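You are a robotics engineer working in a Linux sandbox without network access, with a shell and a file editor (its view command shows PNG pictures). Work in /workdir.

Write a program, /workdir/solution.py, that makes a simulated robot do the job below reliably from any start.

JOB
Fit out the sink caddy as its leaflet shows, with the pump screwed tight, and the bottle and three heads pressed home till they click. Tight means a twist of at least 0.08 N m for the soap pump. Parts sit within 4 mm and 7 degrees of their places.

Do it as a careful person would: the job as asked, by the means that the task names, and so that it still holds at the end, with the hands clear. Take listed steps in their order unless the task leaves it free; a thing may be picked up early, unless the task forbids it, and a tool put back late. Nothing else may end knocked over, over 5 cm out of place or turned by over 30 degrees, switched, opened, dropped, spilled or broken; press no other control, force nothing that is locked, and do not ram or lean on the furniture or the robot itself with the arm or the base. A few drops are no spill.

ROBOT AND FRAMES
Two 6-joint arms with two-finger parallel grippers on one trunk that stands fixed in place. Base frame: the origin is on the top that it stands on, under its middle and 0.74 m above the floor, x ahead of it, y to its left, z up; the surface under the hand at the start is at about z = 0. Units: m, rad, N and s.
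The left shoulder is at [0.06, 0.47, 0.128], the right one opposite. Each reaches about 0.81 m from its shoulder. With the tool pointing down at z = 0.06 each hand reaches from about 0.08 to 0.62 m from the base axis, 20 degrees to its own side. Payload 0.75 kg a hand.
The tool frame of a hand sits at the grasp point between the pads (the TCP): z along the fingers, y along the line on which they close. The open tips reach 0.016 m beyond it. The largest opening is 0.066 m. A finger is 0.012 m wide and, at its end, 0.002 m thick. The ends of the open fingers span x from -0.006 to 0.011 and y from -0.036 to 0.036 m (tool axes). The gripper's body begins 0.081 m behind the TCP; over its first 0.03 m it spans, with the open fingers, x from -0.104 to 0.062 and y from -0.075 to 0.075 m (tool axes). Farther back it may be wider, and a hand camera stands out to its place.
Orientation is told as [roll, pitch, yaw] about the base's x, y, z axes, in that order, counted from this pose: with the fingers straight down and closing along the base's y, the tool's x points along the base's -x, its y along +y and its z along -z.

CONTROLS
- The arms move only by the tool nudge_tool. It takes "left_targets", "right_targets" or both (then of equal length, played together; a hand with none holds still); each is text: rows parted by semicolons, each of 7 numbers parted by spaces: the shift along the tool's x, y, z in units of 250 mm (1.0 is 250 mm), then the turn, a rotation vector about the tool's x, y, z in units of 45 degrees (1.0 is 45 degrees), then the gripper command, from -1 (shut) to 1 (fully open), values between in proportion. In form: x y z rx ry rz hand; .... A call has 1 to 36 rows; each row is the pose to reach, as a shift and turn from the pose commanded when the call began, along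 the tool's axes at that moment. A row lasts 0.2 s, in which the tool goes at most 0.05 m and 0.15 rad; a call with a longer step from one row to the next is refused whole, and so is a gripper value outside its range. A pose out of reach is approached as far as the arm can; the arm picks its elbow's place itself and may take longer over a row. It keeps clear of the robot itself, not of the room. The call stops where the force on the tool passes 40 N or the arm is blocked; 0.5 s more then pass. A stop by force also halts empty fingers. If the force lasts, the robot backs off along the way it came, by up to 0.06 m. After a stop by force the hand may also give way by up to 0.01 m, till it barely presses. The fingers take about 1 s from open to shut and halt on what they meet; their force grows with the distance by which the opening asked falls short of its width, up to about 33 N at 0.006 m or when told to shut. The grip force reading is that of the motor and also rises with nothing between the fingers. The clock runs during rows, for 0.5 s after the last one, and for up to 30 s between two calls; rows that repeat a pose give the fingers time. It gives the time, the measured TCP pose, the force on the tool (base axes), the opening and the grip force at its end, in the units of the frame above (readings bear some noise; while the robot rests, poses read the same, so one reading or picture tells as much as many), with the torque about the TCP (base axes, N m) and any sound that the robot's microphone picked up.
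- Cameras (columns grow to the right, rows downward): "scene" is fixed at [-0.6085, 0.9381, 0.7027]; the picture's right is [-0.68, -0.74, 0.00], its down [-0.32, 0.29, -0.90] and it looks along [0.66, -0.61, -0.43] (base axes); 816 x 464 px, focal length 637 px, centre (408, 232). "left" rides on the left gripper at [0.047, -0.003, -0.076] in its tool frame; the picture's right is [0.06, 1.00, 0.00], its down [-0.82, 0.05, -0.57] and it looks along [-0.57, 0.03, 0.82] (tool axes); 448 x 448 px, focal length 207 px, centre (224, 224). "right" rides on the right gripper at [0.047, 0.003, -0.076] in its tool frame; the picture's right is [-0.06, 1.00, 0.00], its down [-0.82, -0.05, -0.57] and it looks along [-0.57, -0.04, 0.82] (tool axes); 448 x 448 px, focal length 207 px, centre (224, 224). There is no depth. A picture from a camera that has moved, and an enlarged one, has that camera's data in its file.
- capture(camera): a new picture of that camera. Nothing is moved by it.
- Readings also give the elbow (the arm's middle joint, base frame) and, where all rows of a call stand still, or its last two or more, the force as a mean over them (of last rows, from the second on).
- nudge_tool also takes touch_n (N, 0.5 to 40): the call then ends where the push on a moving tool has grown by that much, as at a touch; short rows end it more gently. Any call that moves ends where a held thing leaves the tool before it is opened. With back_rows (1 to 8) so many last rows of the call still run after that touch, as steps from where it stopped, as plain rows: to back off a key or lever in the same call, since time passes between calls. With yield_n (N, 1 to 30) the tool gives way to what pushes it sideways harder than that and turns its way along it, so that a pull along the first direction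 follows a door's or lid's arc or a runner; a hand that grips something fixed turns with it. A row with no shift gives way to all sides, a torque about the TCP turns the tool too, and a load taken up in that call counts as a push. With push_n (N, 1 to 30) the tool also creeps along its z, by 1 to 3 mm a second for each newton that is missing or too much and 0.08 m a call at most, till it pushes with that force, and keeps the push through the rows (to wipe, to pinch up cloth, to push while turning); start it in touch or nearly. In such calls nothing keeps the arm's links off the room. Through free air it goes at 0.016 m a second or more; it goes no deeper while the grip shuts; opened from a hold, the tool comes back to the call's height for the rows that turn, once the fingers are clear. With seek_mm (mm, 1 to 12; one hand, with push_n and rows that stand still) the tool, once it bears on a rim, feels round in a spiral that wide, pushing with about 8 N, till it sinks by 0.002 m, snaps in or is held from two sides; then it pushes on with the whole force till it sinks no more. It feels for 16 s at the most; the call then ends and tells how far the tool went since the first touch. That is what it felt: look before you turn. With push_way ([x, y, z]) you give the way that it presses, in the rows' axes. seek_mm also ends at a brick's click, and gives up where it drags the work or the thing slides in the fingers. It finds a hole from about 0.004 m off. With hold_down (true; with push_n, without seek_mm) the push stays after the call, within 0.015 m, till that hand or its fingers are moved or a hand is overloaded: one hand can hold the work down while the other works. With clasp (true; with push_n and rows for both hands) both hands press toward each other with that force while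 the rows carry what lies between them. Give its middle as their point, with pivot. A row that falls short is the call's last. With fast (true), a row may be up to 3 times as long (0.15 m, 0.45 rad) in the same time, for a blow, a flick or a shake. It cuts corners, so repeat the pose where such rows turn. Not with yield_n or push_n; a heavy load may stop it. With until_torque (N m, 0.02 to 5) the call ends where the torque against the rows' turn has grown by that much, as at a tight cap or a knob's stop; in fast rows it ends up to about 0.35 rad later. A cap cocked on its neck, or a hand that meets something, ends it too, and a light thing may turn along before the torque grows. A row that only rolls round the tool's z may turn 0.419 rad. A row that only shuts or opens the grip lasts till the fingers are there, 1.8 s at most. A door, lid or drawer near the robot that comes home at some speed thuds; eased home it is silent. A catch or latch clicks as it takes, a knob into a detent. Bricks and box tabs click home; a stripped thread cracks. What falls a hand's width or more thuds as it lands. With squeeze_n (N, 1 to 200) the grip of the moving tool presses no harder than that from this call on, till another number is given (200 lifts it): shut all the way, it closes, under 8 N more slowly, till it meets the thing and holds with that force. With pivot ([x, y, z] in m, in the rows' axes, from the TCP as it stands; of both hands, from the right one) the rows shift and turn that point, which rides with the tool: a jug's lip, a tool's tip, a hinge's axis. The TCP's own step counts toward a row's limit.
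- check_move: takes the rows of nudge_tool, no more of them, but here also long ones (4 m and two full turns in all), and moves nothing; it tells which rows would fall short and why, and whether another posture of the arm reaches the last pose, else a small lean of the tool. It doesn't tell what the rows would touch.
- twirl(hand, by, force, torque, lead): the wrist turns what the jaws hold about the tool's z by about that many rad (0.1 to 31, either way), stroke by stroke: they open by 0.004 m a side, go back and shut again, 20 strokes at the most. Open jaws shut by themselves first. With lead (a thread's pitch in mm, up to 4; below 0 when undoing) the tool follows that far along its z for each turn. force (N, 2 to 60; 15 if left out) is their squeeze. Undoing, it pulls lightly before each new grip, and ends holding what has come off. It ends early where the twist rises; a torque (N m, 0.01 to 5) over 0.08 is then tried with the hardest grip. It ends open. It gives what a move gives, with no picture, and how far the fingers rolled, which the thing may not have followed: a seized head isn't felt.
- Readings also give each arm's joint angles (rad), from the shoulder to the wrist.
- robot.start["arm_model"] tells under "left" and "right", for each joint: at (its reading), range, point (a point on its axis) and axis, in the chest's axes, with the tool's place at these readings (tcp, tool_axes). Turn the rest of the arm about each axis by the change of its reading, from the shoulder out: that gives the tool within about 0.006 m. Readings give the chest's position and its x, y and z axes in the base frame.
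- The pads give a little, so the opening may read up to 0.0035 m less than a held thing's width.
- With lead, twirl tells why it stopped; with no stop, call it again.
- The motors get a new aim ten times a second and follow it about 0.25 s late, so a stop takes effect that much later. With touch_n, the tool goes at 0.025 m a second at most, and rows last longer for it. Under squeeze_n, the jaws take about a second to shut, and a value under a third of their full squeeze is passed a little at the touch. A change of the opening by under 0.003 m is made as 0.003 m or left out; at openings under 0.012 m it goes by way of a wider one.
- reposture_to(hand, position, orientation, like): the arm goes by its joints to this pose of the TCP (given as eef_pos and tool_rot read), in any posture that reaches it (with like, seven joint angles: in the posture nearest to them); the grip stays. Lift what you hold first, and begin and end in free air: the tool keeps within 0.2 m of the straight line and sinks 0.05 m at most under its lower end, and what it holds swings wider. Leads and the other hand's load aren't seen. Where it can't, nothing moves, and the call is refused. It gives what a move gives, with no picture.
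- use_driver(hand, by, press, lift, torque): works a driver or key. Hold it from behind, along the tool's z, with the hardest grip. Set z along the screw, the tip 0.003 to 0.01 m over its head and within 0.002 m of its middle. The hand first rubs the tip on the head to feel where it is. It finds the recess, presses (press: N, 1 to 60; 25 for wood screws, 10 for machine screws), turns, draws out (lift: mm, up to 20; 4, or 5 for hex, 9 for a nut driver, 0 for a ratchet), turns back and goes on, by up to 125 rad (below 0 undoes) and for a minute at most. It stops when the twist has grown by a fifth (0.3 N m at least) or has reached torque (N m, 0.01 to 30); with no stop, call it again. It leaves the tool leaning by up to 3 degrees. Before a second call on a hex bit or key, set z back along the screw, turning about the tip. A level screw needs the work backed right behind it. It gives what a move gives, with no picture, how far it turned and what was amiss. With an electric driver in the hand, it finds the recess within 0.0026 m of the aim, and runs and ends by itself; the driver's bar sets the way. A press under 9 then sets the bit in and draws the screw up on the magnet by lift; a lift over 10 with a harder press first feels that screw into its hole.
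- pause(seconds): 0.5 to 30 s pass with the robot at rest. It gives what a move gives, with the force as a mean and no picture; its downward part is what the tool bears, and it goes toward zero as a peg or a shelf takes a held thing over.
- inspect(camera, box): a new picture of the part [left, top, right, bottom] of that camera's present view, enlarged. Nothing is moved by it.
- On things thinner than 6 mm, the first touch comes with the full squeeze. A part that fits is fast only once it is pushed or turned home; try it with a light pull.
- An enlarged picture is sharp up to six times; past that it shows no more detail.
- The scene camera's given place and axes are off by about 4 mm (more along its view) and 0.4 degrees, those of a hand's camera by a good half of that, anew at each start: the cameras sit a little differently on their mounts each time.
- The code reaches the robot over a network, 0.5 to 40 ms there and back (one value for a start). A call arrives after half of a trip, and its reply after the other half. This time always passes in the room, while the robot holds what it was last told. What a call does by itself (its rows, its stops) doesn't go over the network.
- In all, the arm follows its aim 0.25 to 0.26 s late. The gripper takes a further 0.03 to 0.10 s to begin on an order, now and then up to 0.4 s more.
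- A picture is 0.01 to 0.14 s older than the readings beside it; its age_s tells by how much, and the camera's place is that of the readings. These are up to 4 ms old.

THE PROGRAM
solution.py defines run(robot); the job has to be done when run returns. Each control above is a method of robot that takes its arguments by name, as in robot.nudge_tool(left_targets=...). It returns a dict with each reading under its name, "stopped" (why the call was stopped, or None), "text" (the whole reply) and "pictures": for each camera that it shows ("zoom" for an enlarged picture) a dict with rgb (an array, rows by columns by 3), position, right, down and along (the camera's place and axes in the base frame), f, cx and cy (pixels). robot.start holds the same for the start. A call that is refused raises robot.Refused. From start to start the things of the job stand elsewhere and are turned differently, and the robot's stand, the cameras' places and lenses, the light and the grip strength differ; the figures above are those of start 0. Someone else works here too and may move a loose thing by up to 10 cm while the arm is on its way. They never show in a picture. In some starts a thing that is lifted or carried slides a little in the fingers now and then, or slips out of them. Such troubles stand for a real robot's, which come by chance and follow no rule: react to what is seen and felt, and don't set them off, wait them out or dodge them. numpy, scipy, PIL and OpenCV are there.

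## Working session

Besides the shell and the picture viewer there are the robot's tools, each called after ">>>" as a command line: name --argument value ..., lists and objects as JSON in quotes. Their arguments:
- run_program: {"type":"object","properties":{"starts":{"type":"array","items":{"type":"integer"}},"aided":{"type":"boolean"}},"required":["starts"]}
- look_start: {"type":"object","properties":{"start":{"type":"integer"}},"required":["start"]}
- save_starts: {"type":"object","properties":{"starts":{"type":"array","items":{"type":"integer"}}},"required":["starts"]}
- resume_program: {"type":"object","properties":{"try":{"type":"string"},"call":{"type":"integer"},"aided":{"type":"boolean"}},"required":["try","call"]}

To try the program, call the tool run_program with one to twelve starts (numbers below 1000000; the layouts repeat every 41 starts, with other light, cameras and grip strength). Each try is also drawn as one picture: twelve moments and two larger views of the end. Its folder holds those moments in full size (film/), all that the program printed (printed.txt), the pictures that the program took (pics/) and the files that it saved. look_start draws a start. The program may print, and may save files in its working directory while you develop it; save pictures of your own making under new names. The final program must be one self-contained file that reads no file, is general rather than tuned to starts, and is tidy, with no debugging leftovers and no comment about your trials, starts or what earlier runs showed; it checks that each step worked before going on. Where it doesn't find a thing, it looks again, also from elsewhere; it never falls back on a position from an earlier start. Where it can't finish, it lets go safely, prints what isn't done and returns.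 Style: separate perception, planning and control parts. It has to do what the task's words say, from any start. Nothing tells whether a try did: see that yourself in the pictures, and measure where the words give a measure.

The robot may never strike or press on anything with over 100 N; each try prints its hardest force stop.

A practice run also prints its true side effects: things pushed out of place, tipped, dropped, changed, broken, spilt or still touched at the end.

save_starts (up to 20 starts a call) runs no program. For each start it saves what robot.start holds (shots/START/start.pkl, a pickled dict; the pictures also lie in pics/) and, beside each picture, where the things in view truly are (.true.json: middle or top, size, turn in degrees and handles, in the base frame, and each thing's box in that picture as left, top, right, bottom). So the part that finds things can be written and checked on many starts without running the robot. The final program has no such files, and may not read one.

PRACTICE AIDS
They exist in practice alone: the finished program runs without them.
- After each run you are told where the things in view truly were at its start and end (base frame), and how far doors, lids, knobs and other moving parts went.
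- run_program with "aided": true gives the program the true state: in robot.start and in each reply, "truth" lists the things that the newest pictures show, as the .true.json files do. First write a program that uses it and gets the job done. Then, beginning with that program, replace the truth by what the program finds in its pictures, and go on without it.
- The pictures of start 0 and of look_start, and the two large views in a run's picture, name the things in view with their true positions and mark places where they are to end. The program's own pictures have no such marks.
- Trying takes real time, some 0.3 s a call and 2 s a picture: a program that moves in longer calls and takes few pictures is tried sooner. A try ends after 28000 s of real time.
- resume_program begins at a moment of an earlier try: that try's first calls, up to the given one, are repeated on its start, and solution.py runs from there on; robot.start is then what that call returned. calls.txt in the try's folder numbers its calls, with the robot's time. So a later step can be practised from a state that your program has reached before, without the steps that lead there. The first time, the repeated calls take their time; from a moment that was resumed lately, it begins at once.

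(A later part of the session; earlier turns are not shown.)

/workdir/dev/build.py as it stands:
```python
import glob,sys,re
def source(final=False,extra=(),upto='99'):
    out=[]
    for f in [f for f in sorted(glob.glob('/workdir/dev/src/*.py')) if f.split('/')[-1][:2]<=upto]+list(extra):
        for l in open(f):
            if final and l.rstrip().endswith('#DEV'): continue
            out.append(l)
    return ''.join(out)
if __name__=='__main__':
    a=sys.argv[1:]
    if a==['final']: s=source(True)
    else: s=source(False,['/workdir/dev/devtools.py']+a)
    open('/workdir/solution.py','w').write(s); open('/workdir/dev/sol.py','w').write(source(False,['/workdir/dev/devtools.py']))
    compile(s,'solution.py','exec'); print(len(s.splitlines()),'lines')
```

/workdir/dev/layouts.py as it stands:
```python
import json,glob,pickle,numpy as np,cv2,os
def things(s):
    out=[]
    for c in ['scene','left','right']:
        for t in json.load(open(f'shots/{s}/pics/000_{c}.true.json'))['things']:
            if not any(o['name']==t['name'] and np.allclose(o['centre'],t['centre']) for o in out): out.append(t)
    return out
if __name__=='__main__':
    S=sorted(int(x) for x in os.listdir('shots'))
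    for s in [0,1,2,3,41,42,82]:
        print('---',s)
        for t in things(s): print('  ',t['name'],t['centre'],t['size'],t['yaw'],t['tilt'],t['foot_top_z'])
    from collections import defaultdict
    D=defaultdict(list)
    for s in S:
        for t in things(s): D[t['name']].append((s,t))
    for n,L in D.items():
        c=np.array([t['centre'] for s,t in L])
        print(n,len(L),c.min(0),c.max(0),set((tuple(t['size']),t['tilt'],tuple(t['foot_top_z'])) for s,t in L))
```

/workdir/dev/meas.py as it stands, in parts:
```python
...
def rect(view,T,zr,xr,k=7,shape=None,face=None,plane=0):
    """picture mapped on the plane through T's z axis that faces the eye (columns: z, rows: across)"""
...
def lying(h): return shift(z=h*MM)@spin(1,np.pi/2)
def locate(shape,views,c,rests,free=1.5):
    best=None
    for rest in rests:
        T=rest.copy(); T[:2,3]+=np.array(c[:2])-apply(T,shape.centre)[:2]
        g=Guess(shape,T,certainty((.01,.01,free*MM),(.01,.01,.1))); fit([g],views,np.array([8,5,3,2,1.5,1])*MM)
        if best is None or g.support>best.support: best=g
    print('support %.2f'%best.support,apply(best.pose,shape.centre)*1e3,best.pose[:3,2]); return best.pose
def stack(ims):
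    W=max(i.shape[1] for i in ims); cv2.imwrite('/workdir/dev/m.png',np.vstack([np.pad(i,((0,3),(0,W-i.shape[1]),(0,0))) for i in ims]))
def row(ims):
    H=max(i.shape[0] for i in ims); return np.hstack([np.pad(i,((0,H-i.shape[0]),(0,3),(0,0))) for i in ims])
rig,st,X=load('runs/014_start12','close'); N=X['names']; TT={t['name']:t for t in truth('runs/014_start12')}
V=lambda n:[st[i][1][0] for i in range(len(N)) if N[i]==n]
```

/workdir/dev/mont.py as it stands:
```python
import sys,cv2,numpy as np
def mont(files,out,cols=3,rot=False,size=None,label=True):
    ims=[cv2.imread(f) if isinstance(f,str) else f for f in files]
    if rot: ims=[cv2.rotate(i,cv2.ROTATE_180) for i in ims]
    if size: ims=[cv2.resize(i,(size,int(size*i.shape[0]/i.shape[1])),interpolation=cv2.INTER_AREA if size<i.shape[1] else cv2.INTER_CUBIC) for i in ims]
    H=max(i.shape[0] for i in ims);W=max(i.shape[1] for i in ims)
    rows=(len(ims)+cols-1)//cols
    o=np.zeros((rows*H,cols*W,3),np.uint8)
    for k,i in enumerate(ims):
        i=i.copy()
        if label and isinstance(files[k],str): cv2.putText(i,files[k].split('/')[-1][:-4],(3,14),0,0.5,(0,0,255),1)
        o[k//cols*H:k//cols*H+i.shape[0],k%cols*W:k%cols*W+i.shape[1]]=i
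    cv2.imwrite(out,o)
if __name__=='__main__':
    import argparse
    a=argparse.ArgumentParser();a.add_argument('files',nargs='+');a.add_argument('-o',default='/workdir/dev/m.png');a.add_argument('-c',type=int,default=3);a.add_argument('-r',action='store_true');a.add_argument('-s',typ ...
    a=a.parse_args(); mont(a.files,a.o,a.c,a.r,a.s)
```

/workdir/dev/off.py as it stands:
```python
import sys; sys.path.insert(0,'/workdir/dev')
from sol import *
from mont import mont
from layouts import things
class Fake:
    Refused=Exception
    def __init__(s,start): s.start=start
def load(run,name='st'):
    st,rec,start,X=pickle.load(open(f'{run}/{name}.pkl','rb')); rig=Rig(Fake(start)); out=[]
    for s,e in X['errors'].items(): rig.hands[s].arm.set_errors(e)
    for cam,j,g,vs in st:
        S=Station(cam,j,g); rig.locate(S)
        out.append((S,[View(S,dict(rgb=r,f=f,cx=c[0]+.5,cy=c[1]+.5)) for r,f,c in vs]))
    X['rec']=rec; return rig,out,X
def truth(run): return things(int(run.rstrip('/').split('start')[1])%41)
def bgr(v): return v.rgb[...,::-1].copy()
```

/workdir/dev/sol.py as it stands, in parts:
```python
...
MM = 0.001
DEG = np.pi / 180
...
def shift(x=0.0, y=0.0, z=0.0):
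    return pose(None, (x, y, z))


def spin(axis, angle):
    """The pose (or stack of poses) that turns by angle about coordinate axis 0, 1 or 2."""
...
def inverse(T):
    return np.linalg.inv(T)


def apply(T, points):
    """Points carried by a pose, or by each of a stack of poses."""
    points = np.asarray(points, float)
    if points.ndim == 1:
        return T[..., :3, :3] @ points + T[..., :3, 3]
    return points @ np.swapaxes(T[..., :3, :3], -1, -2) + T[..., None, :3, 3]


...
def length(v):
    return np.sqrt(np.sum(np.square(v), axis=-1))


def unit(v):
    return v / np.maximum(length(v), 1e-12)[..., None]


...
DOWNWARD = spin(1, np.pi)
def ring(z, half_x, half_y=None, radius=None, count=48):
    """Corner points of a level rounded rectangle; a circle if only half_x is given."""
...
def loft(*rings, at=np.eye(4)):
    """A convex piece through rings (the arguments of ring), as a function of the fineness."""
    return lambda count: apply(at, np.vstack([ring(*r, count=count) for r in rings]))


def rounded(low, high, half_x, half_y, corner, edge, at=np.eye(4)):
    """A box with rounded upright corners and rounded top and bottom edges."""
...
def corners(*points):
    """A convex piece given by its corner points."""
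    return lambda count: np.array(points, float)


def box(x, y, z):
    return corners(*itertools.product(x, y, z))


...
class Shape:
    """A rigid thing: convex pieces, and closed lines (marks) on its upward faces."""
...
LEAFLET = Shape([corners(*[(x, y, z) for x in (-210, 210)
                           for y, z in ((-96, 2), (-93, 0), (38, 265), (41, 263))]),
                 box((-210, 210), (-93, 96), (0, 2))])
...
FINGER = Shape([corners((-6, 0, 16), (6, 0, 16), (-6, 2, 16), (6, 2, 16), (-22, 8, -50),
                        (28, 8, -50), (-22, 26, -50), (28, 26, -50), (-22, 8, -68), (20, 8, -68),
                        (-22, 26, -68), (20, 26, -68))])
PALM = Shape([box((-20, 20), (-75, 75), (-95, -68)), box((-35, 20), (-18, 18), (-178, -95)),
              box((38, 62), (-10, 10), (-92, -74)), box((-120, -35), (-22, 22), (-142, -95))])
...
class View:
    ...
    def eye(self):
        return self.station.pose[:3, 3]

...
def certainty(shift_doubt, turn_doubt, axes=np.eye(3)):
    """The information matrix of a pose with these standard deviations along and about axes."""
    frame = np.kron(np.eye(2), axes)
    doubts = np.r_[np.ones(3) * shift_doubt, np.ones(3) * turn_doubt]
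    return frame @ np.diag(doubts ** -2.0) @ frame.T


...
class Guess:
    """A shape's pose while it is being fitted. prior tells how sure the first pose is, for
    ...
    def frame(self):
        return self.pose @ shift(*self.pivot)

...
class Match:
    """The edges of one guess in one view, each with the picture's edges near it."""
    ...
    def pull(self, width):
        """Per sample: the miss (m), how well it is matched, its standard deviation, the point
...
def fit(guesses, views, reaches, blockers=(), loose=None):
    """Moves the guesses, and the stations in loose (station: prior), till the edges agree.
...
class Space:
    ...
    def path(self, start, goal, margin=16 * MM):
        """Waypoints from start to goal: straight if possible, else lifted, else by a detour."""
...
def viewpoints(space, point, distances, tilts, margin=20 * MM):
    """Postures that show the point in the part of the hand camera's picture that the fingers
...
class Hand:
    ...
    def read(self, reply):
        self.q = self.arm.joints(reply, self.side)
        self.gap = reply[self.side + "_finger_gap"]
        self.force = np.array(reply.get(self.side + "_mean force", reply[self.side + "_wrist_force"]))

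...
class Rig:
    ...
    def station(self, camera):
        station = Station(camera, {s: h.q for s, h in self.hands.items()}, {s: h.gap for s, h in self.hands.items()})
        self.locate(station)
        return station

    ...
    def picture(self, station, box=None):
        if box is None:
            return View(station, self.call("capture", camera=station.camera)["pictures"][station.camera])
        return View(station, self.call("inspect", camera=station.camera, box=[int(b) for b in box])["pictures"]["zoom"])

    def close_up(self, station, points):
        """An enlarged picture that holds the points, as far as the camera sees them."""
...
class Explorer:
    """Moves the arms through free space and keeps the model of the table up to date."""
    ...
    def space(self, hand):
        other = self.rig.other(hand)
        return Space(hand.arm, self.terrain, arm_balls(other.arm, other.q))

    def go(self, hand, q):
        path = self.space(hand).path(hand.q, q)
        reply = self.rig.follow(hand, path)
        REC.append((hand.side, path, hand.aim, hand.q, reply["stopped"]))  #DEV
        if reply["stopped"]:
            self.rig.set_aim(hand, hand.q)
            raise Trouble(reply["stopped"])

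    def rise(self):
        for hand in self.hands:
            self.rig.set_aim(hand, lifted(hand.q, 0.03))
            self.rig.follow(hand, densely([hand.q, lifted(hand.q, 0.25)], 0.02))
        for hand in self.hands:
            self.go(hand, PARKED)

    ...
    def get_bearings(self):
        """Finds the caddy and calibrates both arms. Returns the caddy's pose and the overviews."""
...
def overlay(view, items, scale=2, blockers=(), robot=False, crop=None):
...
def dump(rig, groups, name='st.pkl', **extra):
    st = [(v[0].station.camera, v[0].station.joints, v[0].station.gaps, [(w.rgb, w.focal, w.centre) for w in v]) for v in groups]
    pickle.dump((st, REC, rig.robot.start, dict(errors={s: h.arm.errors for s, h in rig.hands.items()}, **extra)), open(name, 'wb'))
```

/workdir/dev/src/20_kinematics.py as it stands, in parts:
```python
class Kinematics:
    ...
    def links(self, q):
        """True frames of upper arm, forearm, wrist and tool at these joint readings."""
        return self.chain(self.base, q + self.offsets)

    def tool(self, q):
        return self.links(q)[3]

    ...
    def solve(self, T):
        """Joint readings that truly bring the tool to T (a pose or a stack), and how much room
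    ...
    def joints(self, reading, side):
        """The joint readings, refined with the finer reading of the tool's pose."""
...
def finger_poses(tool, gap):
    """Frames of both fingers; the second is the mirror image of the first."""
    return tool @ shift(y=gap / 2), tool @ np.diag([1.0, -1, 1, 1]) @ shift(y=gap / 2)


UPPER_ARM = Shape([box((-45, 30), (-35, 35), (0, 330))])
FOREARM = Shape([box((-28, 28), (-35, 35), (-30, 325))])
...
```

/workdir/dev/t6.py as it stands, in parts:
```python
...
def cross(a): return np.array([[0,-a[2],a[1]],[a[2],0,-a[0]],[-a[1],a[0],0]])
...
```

View /workdir/dev/m.png

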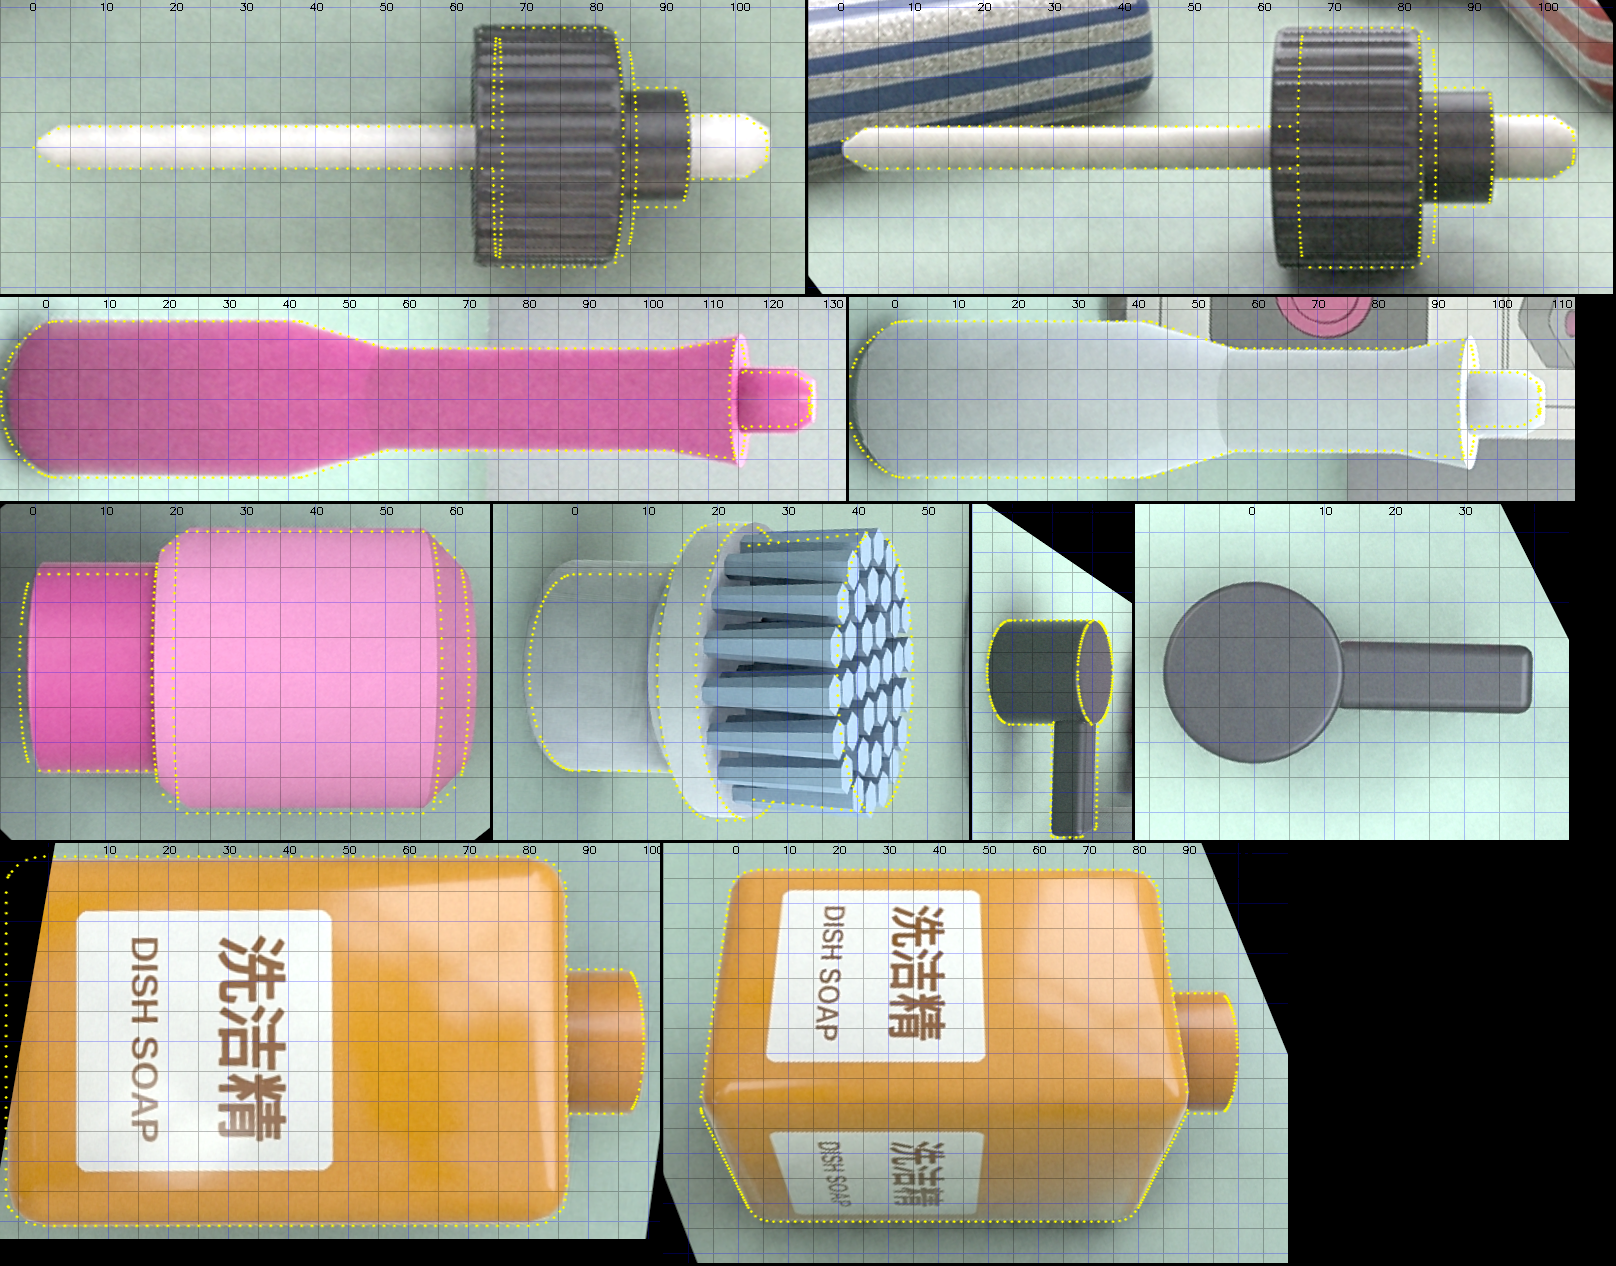

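```bash
cd /workdir; cat > dev/t13.py <<'E'
from meas import *
def build(P): return Shape([loft(*[tuple(r) for r in p]) for p in P])
def refine(name,P,rests,fixed=()):
    t=TT[name]; v=V(name); P=[np.array(p,float) for p in P]; P0=np.vstack(P).ravel().copy(); T=locate(build(P),v,t['centre'],rests)
    for it in range(5):
        sh=build(P); g=Guess(sh,T,certainty(.01,.05)); fit([g],v,np.array([1.5,1])*MM,loose={w.station:certainty(.3*MM,.05*DEG) for w in v}); T=g.pose
        R=np.vstack(P); ends=np.cumsum([len(p) for p in P]); segs=[i for i in range(len(R)-1) if i+1 not in ends]; A=[];b=[]
        for k,w in enumerate(v):
            m=Match(g,w,[],(1.6 if it<2 else 1)*MM); miss,ok,noise,pts,ways=m.pull(.4*MM); p=m.points/MM; zr=np.c_[p[:,2],length(p[:,:2])]
            a=R[segs]; d=R[np.array(segs)+1]-a; s=np.clip(((zr[:,None]-a)*d).sum(-1)/(d*d).sum(-1),0,1); i=length(zr[:,None]-a-s[...,None]*d).argmin(1); n=np.arange(len(p)); s=s[n,i]; i=np.array(segs)[i]
            wl=ways@T[:3,:3]; gz=wl[:,2]; gr=(wl[:,:2]*unit(p[:,:2])).sum(1); J=np.zeros((len(p),R.size+6))
            for ii,ww in((i,1-s),(i+1,s)): J[n,2*ii]+=ww*gz; J[n,2*ii+1]+=ww*gr
            J[:,-6:]=np.c_[ways,np.cross(pts-g.frame[:3,3],ways)*20]; A.append(J*ok[:,None]); b.append(miss*ok/MM)
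        A=np.vstack(A);b=np.concatenate(b); pr=np.r_[np.full(R.size,.15),np.full(6,.01)]; pr[[0,R.size-2]]=100
        x=np.linalg.solve(A.T@A+np.diag(pr),A.T@b+pr*np.r_[P0-R.ravel(),np.zeros(6)]); R=R+x[:-6].reshape(-1,2); P=np.split(R,ends[:-1])
    print(name,'%.2f'%g.support,[p.round(1).tolist() for p in P]); return build(P),T,v
ly=lambda n,h:[spin(2,(TT[n]['yaw']+a)*DEG)@lying(h) for a in(0,90,180,270)]
H=lambda t:[[(0,10),(3,13),(41,13),(56,8.5)],[(56,8.5),(t-24,8.5)],[(t-24,8.5),(t-12,11)],[(t-12,5),(t-3,5),(t,3)]]
o=[refine('soap pump',[[(0,1),(4,3),(62,3)],[(62,17),(82.5,17)],[(82.5,8),(92.5,8)],[(92.5,4.5),(101,4.5),(104,2.5)]],ly('soap pump',17)),
refine('cup brush handle',H(127),[np.eye(4)]),refine('dish brush handle',H(107),[np.eye(4)]),
refine('cup brush head',[[(0,15),(17,15)],[(17,17),(20,20),(55,20),(60,15)]],ly('cup brush head',20)),
refine('dish brush head',[[(0,15),(18,15)],[(18,21),(23,21)],[(23,18),(43,20.3)]],[np.eye(4)])]
ims=[row([rect(o[1][2][1],o[1][1],(-10,30),17,9,shape=o[1][0]),rect(o[2][2][2],o[2][1],(-10,30),17,9,shape=o[2][0]),rect(o[4][2][1],o[4][1],(-12,56),24,shape=o[4][0]),bgr(o[0][2][2])[130:400,180:400]])]
ims.append(row([bgr(w) for w in (st[0][1][0],st[1][1][0],st[13][1][0])])); ims.append(row([bgr(w) for w in (st[16][1][0],st[17][1][0],st[18][1][0])]))
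stack(ims)
E
cd dev; cd ..; PYTHONPATH=dev python3 dev/t13.py
```

```text
Traceback (most recent call last):
  File "/workdir/dev/t13.py", line 1, in <module>
    from meas import *
  File "/workdir/dev/meas.py", line 1, in <module>
    from off import *
  File "/workdir/dev/off.py", line 2, in <module>
    from sol import *
  File "/workdir/dev/sol.py", line 11, in <module>
    import cv2
ModuleNotFoundError: No module named 'cv2'
```

View /workdir/dev/m.png

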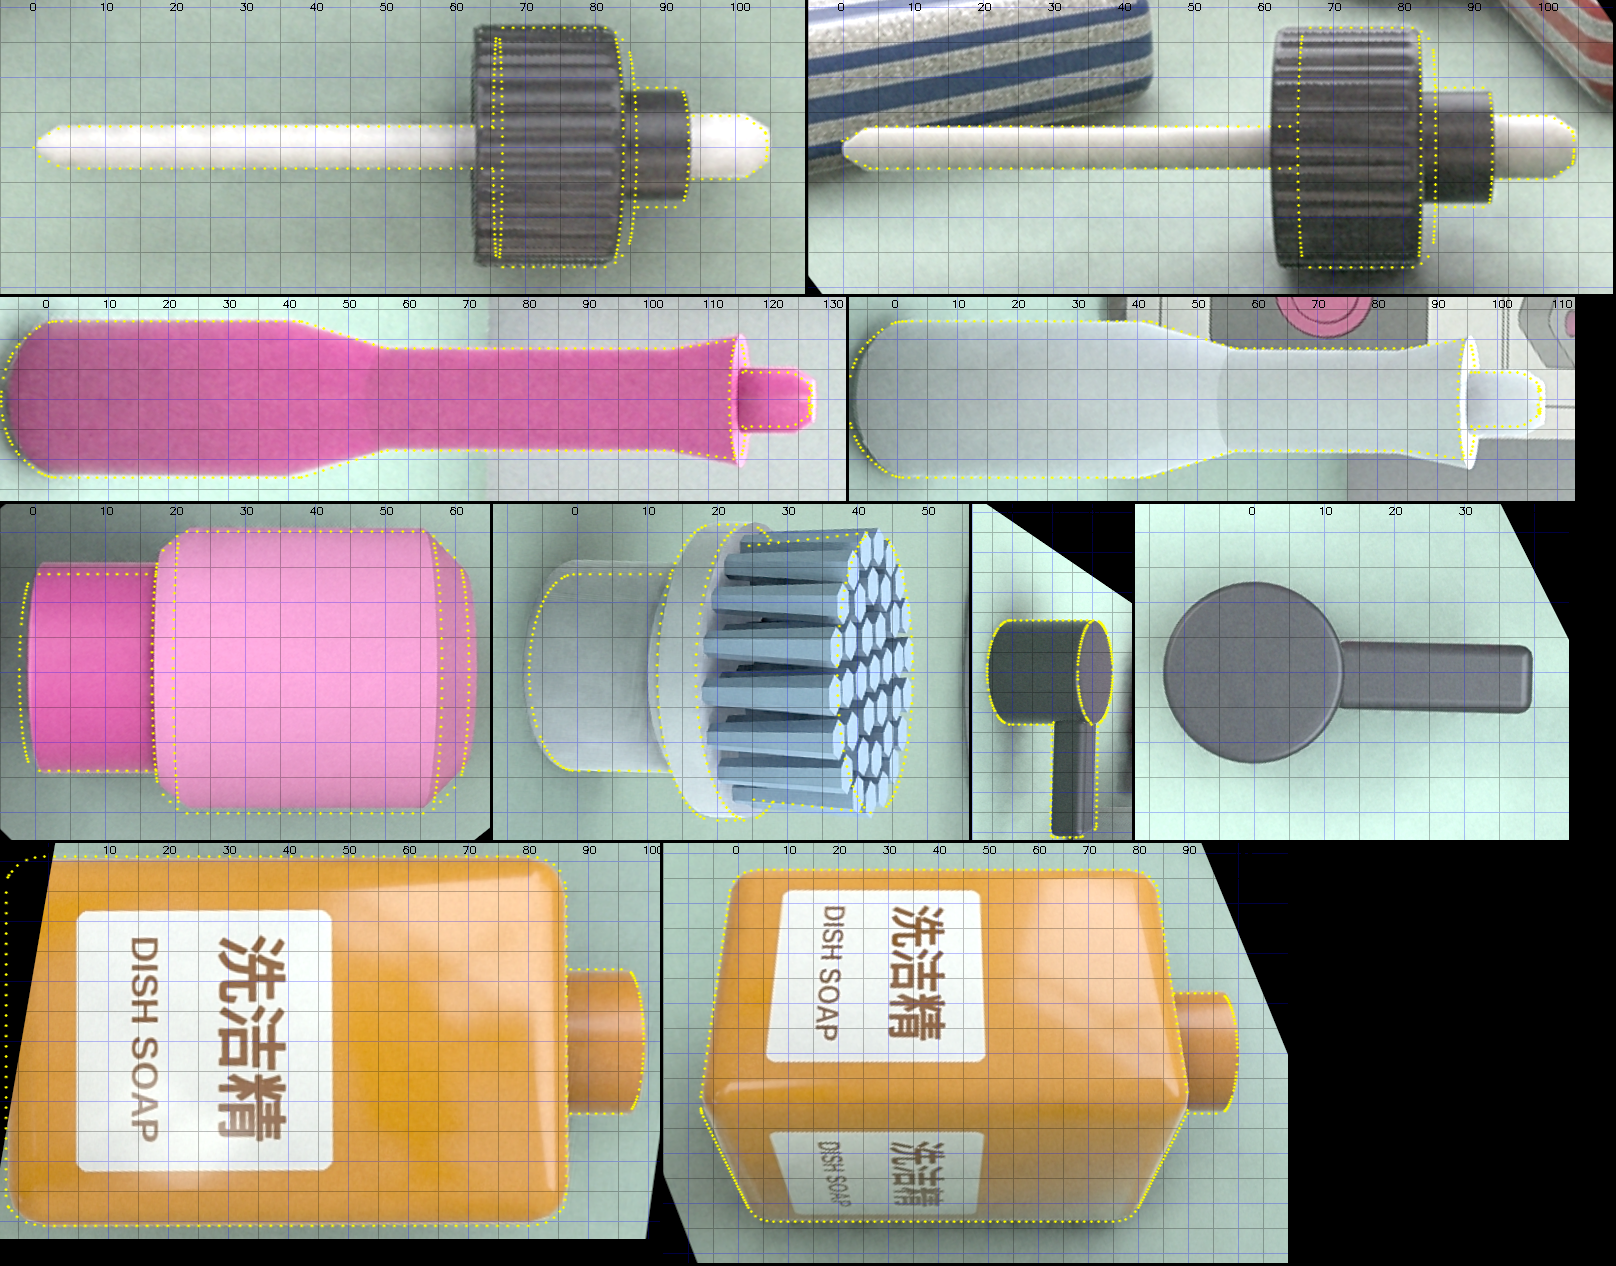

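```bash
cd /workdir; rm dev/m.png; python3 dev/t13.py
```

```text
support 0.98 [235.46 152.25  18.92] [-0.13 -0.99 -0.  ]
soap pump 0.97 [[[-0.0, 1.0], [2.9, 3.0], [62.3, 3.0]], [[62.1, 17.0], [81.7, 16.9]], [[82.1, 7.9], [92.0, 8.0]], [[92.4, 4.7], [101.1, 4.5], [104.0, 2.5]]]
support 0.94 [ 521.17 -320.18   63.33] [ 0.01 -0.    1.  ]
cup brush handle 0.91 [[[0.0, 9.8], [2.2, 12.8], [40.4, 12.8], [56.1, 8.4]], [[56.0, 8.3], [102.9, 8.3]], [[103.0, 8.3], [115.0, 10.9]], [[115.0, 5.4], [124.0, 5.4], [127.0, 3.5]]]
support 0.97 [ 455.43 -245.71   53.58] [ 0.01 -0.    1.  ]
dish brush handle 0.88 [[[0.0, 9.8], [2.1, 12.8], [40.4, 12.9], [56.0, 8.5]], [[56.0, 8.5], [82.8, 8.5]], [[82.8, 8.4], [95.0, 11.0]], [[95.0, 5.4], [103.8, 5.6], [107.0, 3.5]]]
support 0.85 [ 326.03 -133.43   20.85] [-0.95 -0.3   0.01]
cup brush head 0.91 [[[-0.0, 15.0], [17.0, 15.0]], [[16.8, 16.9], [20.5, 20.0], [54.1, 20.1], [60.0, 14.0]]]
support 0.63 [ 142.88 -247.87   23.5 ] [-0.01  0.01  1.  ]
dish brush head 0.76 [[[-0.0, 15.1], [18.0, 14.8]], [[18.8, 20.0], [22.1, 21.4]], [[24.4, 18.8], [43.0, 20.0]]]
```

View /workdir/dev/m.png

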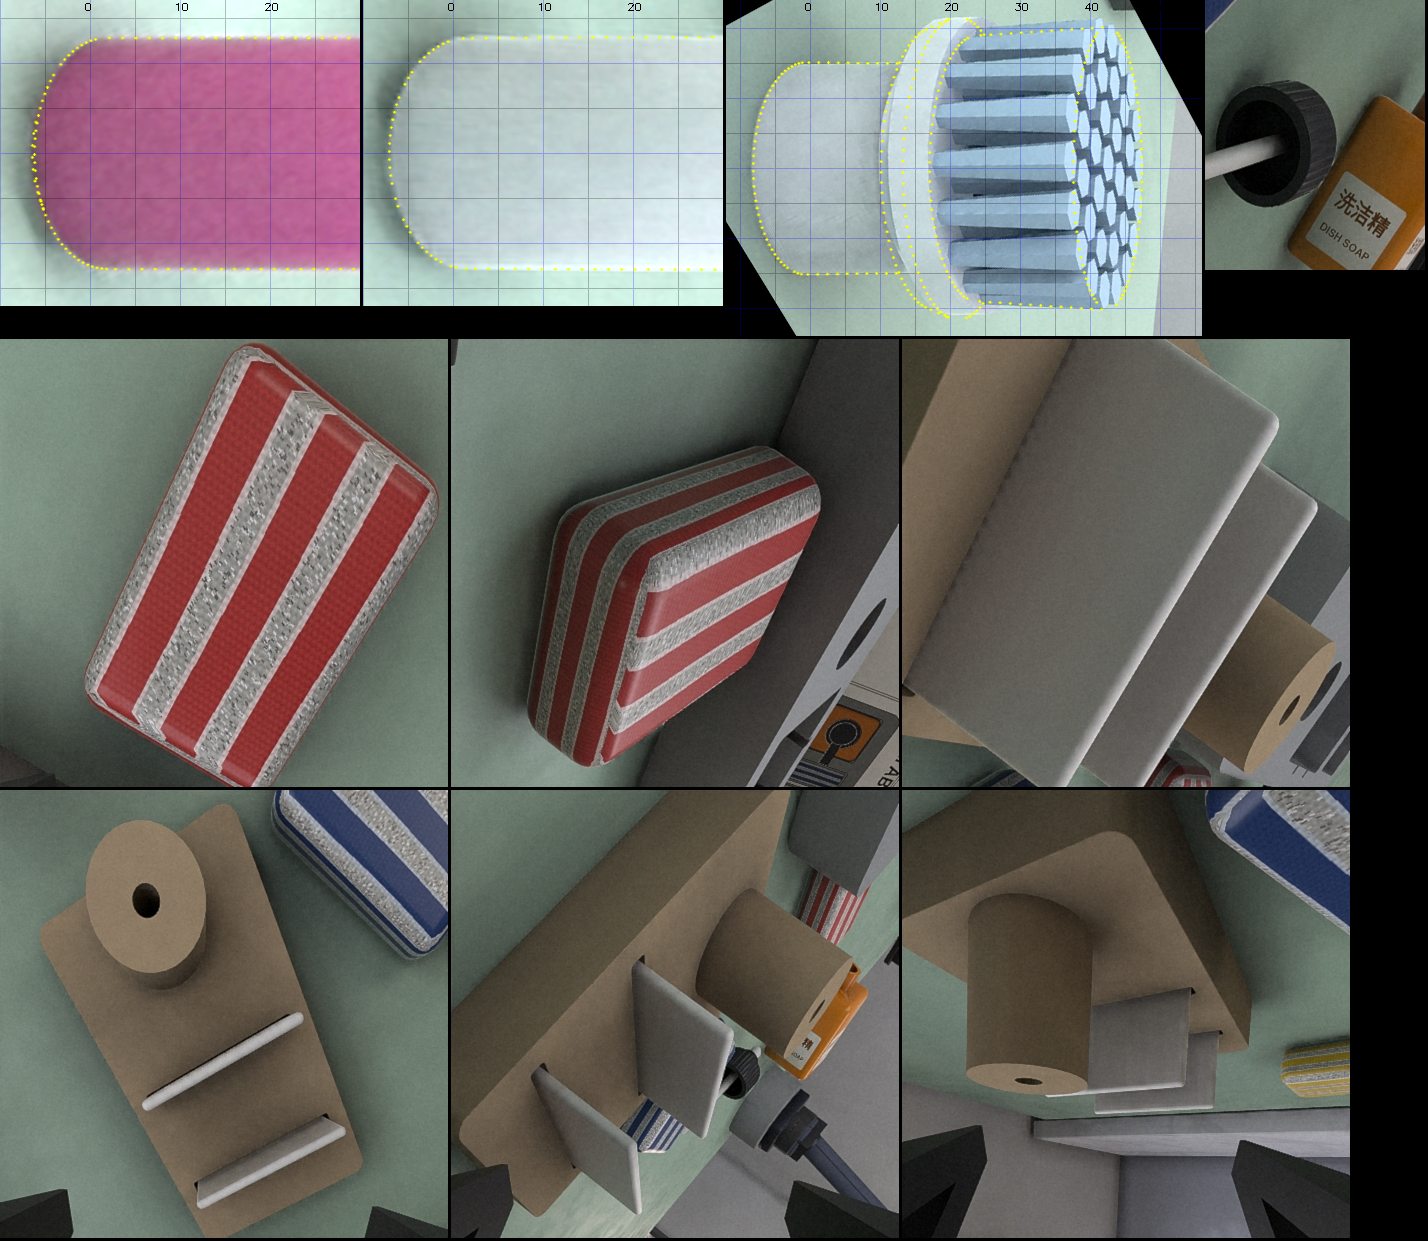

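```bash
cd /workdir; cat > dev/t14.py <<'E'
from meas import *
def tune(name,build,p,steps,rests,v=None,rounds=2,c=None):
    v=v or V(name); T=locate(build(*p),v,c or TT[name]['centre'],rests); p=list(p)
    def cost(p,T):
        g=Guess(build(*p),T,certainty(.01,.05)); fit([g],v,np.array([2,1.2])*MM); M=[Match(g,w,[],2*MM) for w in v]
        return -np.mean(np.concatenate([(lambda r:r[1]*np.exp(-(r[0]/.4e-3)**2))(m.pull(.5*MM)) for m in M if len(m.points)])),g.pose
    best,T=cost(p,T)
    for r in range(rounds):
        for i,s in enumerate(steps):
            for d in (s,-s):
                while s:
                    q=list(p); q[i]+=d/(r+1); c_,T2=cost(q,T)
                    if c_<best-.002: best,T,p=c_,T2,q
                    else: break
    print(name,np.round(p,2),'%.2f'%best); return build(*p),T,v
ya=lambda n,R=np.eye(4):[spin(2,(TT[n]['yaw']+a)*DEG)@R for a in(0,90,180,270)]
pad=lambda a,b,c,r,e:Shape([rounded(-a,a,b,c,r,e,at=shift(z=b)@spin(1,np.pi/2))])
o=[tune('washing-up pad',pad,(13,42.5,28,7,6),(.5,.5,.5,1,1),[spin(2,a*DEG)@lying(13) for a in(1,91)],V('washing-up pad')[:4],c=[.326,.05,.013])]
blk=lambda h,r,pr,ph:Shape([loft((0,75,44,r),(h,75,44,r)),loft((h,pr),(ph,pr),at=shift(45))],[ring(ph,4.5)+[45,0,0]])
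o.append(tune('packing block',blk,(26,6,20,68),(2,1,1,1),ya('packing block')))
o.append(tune('caddy divider',lambda a,b,r:Shape([rounded(0,56,a,b,r,r)]),(2,34.5,1.5),(.2,.3,.4),[o[1][1]@shift(-.045,0,.004)],V('packing block')+V('caddy divider'),c=apply(o[1][1],[-.045,0,0]).tolist()))
print(inverse(o[1][1])@o[2][1])
ph=lambda r,h,x,w,a,b:Shape([loft((0,r),(h,r)),rounded(a,b,(x-10)/2,w,1.2,1.2,at=shift((x+10)/2))])
o.append(tune('pump head',ph,(13,21,39.5,4.75,12,19.5),(.2,.5,.5,.3,.5,.5),ya('pump head')))
o.append(tune('dish soap bottle',lambda a,h,r,n,m:Shape([rounded(0,h,a,a,r,r),loft((h,n),(96,n))],[ring(96,m)]),(27,82,5,12,8.5),(.3,.5,1,.3,.5),ya('dish soap bottle',lying(27))))
v=V('caddy leaflet'); T=locate(LEAFLET,v,TT['caddy leaflet']['centre'],ya('caddy leaflet'))
ims=[row([overlay(w,[(LEAFLET,T)],.9) for w in v]),row([overlay(o[k][2][i],[o[k][:2]],.9) for k,i in((0,1),(1,1),(3,1),(4,2))])]; stack(ims); print(TT['caddy leaflet'])
E
rm dev/m.png; python3 dev/t14.py
cat > dev/x4.py <<'E'


def run(robot):
    cv2.setNumThreads(1); ex = Explorer(robot); rig = ex.rig; ex.rise()
    caddy, ov = ex.get_bearings(); dump(rig, ov + KEPT, caddy=caddy); L, R = ex.hands; G = []
    for T, op in ((shift(.25, .12, .3) @ DOWNWARD, 1), (shift(.25, .12, .3) @ spin(2, np.pi / 2) @ DOWNWARD, 0), (shift(.25, .12, .3) @ spin(2, -np.pi / 2) @ DOWNWARD, -1)):
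        L.opening = op; ex.go(L, L.arm.solve(T)[0]); c = apply(L.tool, [0, 0, -.085])
        q, cams = viewpoints(ex.space(R), c, (0.4,), np.array([90]) * DEG); k = np.argmin(length(cams[:, :3, 3] - c - [0, -.4, 0]) + .1 * np.abs(cams[:, 2, 0]) - .05 * cams[:, 2, 1])
        ex.go(R, q[k]); S = rig.station('right'); G.append([rig.close_up(S, c + .14 * np.vstack([np.eye(3), -np.eye(3)])), rig.close_up(S, L.tool[:3, 3] + [0, 0, .025] + .055 * np.vstack([np.eye(3), -np.eye(3)])), rig.picture(S)])
        S = rig.station('left'); G.append([rig.picture(S)]); S = rig.station('scene'); G.append([rig.picture(S)])
    dump(rig, G, 'close.pkl', caddy=caddy)
E
python3 dev/build.py dev/x4.py
```

```text
support 0.86 [326.69  52.91  13.28] [ 1.    0.03 -0.01]
washing-up pad [12.25 42.25 27.5   7.    6.  ] -0.71
support 0.61 [408.54 254.31  32.77] [ 0.01 -0.    1.  ]
packing block [24.  6. 21. 70.] -0.40
support 0.60 [407.84 300.19  33.07] [ 0.   -0.03  1.  ]
caddy divider [ 1.8 34.2  1.5] -0.42
[[ 1.    0.    0.03 -0.05]
 [-0.    1.   -0.    0.  ]
 [-0.03  0.    1.    0.  ]
 [ 0.    0.    0.    1.  ]]
support 0.97 [ 377.86 -230.24   10.99] [-0.   -0.01  1.  ]
pump head [12.9  20.5  39.75  4.9  12.   19.5 ] -0.71
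support 0.98 [171.59  -5.61  27.79] [ 0.91 -0.41  0.  ]
dish soap bottle [26.7  81.5   5.   11.85  9.  ] -0.68
support 0.59 [624.55 -38.54 130.79] [0.02 0.03 1.  ]
{'name': 'caddy leaflet', 'centre': [0.618, -0.048, 0.133], 'size': [0.42, 0.193, 0.265], 'yaw': -91.0, 'tilt': 0, 'foot_top_z': [0.0, 0.265], 'box': [363, 0, 652, 193]}
1203 lines
```

>>> run_program --starts '[4]'

```text
start 4: the program ran to its end; ended at 171 s after 124 calls; force stops 0; side effects: none; picture: runs/016_start4/film.png
truly, at the start (base frame, m): sink caddy middle [0.244, 0.101, 0.021], turned 90.0 degrees; caddy divider middle [0.462, 0.402, 0.032], turned -87.0 degrees; caddy divider middle [0.465, 0.357, 0.032], turned -87.0 degrees; washing-up pad middle [0.25, 0.399, 0.013], turned 66.0 degrees; washing-up pad middle [0.005, 0.113, 0.013], turned 107.0 degrees; washing-up pad middle [0.127, 0.303, 0.013], turned 36.0 degrees; dish brush handle middle [0.387, -0.2, 0.054], turned -80.0 degrees; cup brush handle middle [0.411, -0.268, 0.064], turned -55.0 degrees; dish soap bottle middle [0.117, 0.059, 0.027], turned 136.0 degrees; soap pump middle [0.378, 0.17, 0.017], turned 42.0 degrees; pump head middle [0.135, -0.168, 0.011], turned 147.0 degrees; cup brush head middle [0.273, -0.09, 0.02], turned -5.0 degrees; packing block middle [0.465, 0.357, 0.034], turned -87.0 degrees; caddy leaflet middle [0.569, 0.025, 0.133], turned -89.0 degrees
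truly, at the end (base frame, m): sink caddy middle [0.244, 0.101, 0.021], turned 90.0 degrees; caddy divider middle [0.462, 0.402, 0.032], turned -87.0 degrees; caddy divider middle [0.465, 0.357, 0.032], turned -87.0 degrees; washing-up pad middle [0.25, 0.399, 0.013], turned 66.0 degrees; washing-up pad middle [0.005, 0.113, 0.013], turned 107.0 degrees; washing-up pad middle [0.127, 0.303, 0.013], turned 36.0 degrees; dish brush handle middle [0.387, -0.2, 0.054], turned -80.0 degrees; cup brush handle middle [0.411, -0.268, 0.064], turned -55.0 degrees; dish soap bottle middle [0.117, 0.059, 0.027], turned 136.0 degrees; soap pump middle [0.378, 0.17, 0.017], turned 42.0 degrees; dish brush head middle [0.003, -0.228, 0.022], turned 25.0 degrees; cup brush head middle [0.273, -0.09, 0.02], turned -5.0 degrees; caddy leaflet middle [0.569, 0.025, 0.133], turned -89.0 degrees; packing block middle [0.465, 0.357, 0.034], turned -87.0 degrees
calibration 0 [11, 11] [ 1.7  6.7  1.3  1.8 17.1  3.1  2.4  0.9  3.1  4.1  0.9 13.3  2.2  2.8  3.4 59.2  4.7  3.2  6.  39.5  4.1  2.4]
```

View /workdir/dev/m.png

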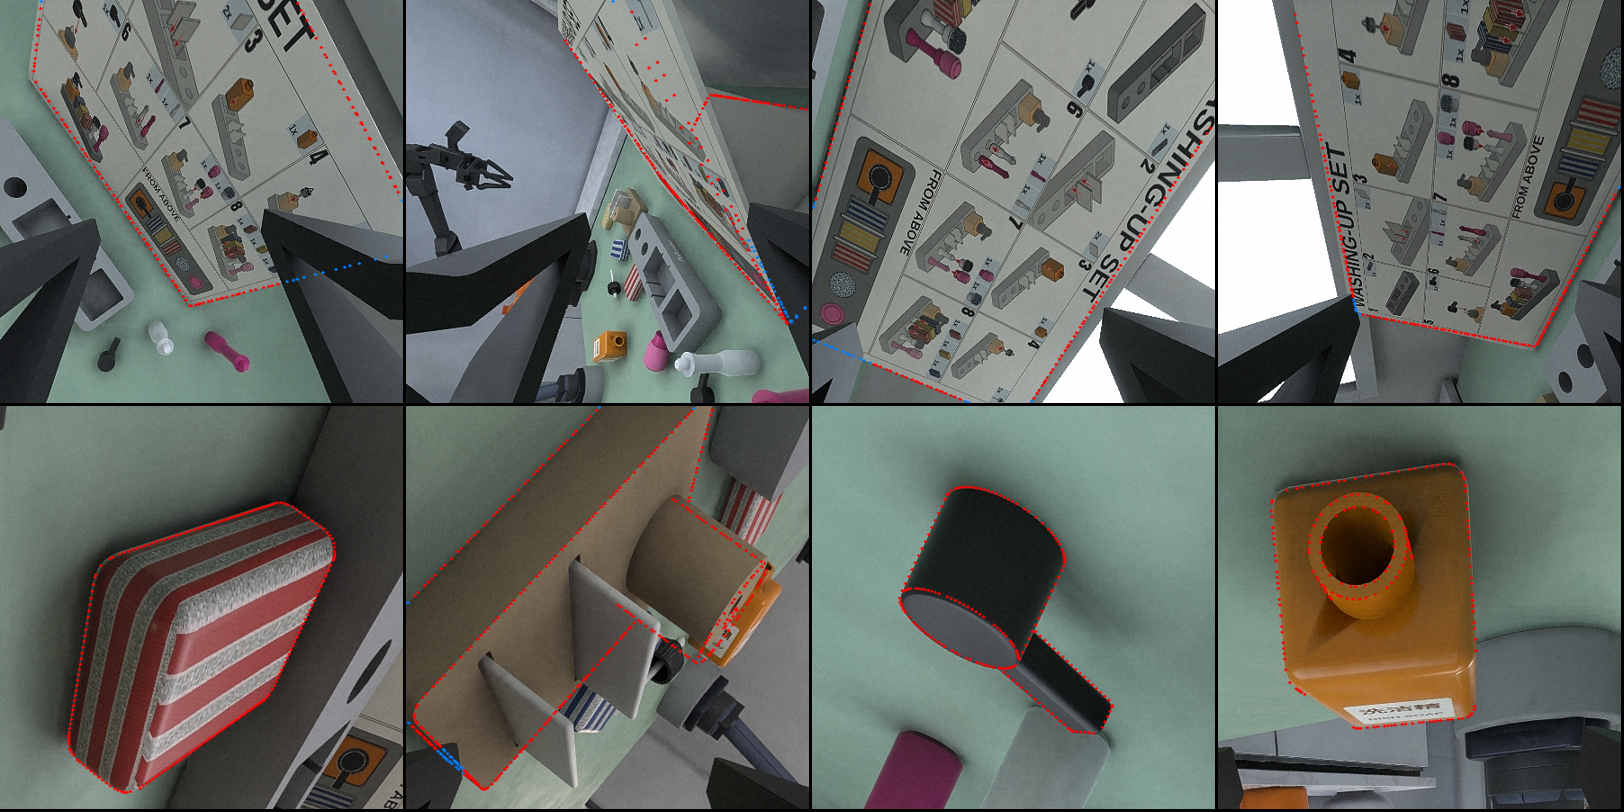

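```bash
cd /workdir; python3 - <<'E'
s=open('dev/t14.py').read()
s=s[:s.index("pad=lambda")]+'''
blk=lambda h,r,pr,ph,px,w:Shape([loft((0,75,w,r),(h,75,w,r)),loft((h,pr),(ph,pr),at=shift(px))],[ring(ph,4.5)+[px,0,0]])
o=[]
for px in(40,45,50):
  for pr in (20,22): o.append(tune('packing block',blk,(24,6,pr,68,px,44),(2,0,1,0,1,1),ya('packing block')[:1],rounds=1))
v=V('caddy leaflet')+[w[0] for S,w in load('runs/014_start12')[1][:12]]
lf=lambda a,b,h:Shape([corners(*[(x,y,z) for x in(-210,210) for y,z in((a,2),(a+3,0),(b,h),(b+3,h-2))]),box((-210,210),(a+3,96),(0,2))])
for b in (25,38,55,70): o.append(tune('caddy leaflet',lf,(-96,b,265),(2,3,0),ya('caddy leaflet')[::2][:0]+[spin(2,-91*DEG)],v,rounds=1))
'''
open('dev/t15.py','w').write(s)
E
python3 dev/t15.py; python3 - <<'E'
import sys; sys.path.insert(0,'dev')
from off import *
rig,st,X=load('runs/016_start4','close'); ims=[]
arm=rig.hands['left'].arm
for k in range(3):
    S,v=st[3*k]; up,fo,wr,T=arm.links(S.joints['left']); it=[(FINGER,F) for F in finger_poses(T,S.gaps['left'])]+[(PALM,T),(FOREARM,fo),(UPPER_ARM,up)]; print(S.gaps)
    for w in v[:2]+st[3*k+1][1]: ims.append(overlay(w,it,1.15,robot=True))
mont(ims,'dev/m.png',3)
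E
```

```text
support 0.63 [408.41 254.38  34.69] [ 0.01 -0.    1.  ]
packing block [24.  6. 21. 68. 40. 44.] -0.35
support 0.64 [408.37 254.36  34.69] [ 0.01 -0.    1.  ]
packing block [24.  6. 23. 68. 40. 44.] -0.36
support 0.67 [408.38 254.32  34.7 ] [ 0.01 -0.    1.  ]
packing block [24.  6. 21. 68. 45. 44.] -0.38
support 0.65 [408.4  254.35  34.73] [ 0.01 -0.    1.  ]
packing block [24.  6. 23. 68. 45. 44.] -0.37
support 0.75 [408.4  254.4   34.72] [ 0.01 -0.    1.  ]
packing block [24  6 20 68 50 44] -0.42
support 0.69 [408.4  254.34  34.75] [ 0.01 -0.    1.  ]
packing block [24.  6. 20. 68. 50. 44.] -0.42
support 0.70 [621.55 -40.76 133.91] [0.02 0.   1.  ]
caddy leaflet [-96  25 265] -0.25
support 0.74 [621.8  -41.22 133.66] [0.02 0.   1.  ]
caddy leaflet [-96  38 265] -0.27
support 0.85 [619.02 -41.45 132.81] [-0. -0.  1.]
caddy leaflet [-96.  49. 265.] -0.36
support 0.74 [621.84 -41.68 133.73] [0.02 0.   1.  ]
caddy leaflet [-100.   70.  265.] -0.28
{'left': 0.0659, 'right': 0.0659}
{'left': 0.0331, 'right': 0.0659}
{'left': 0.0, 'right': 0.0659}
```

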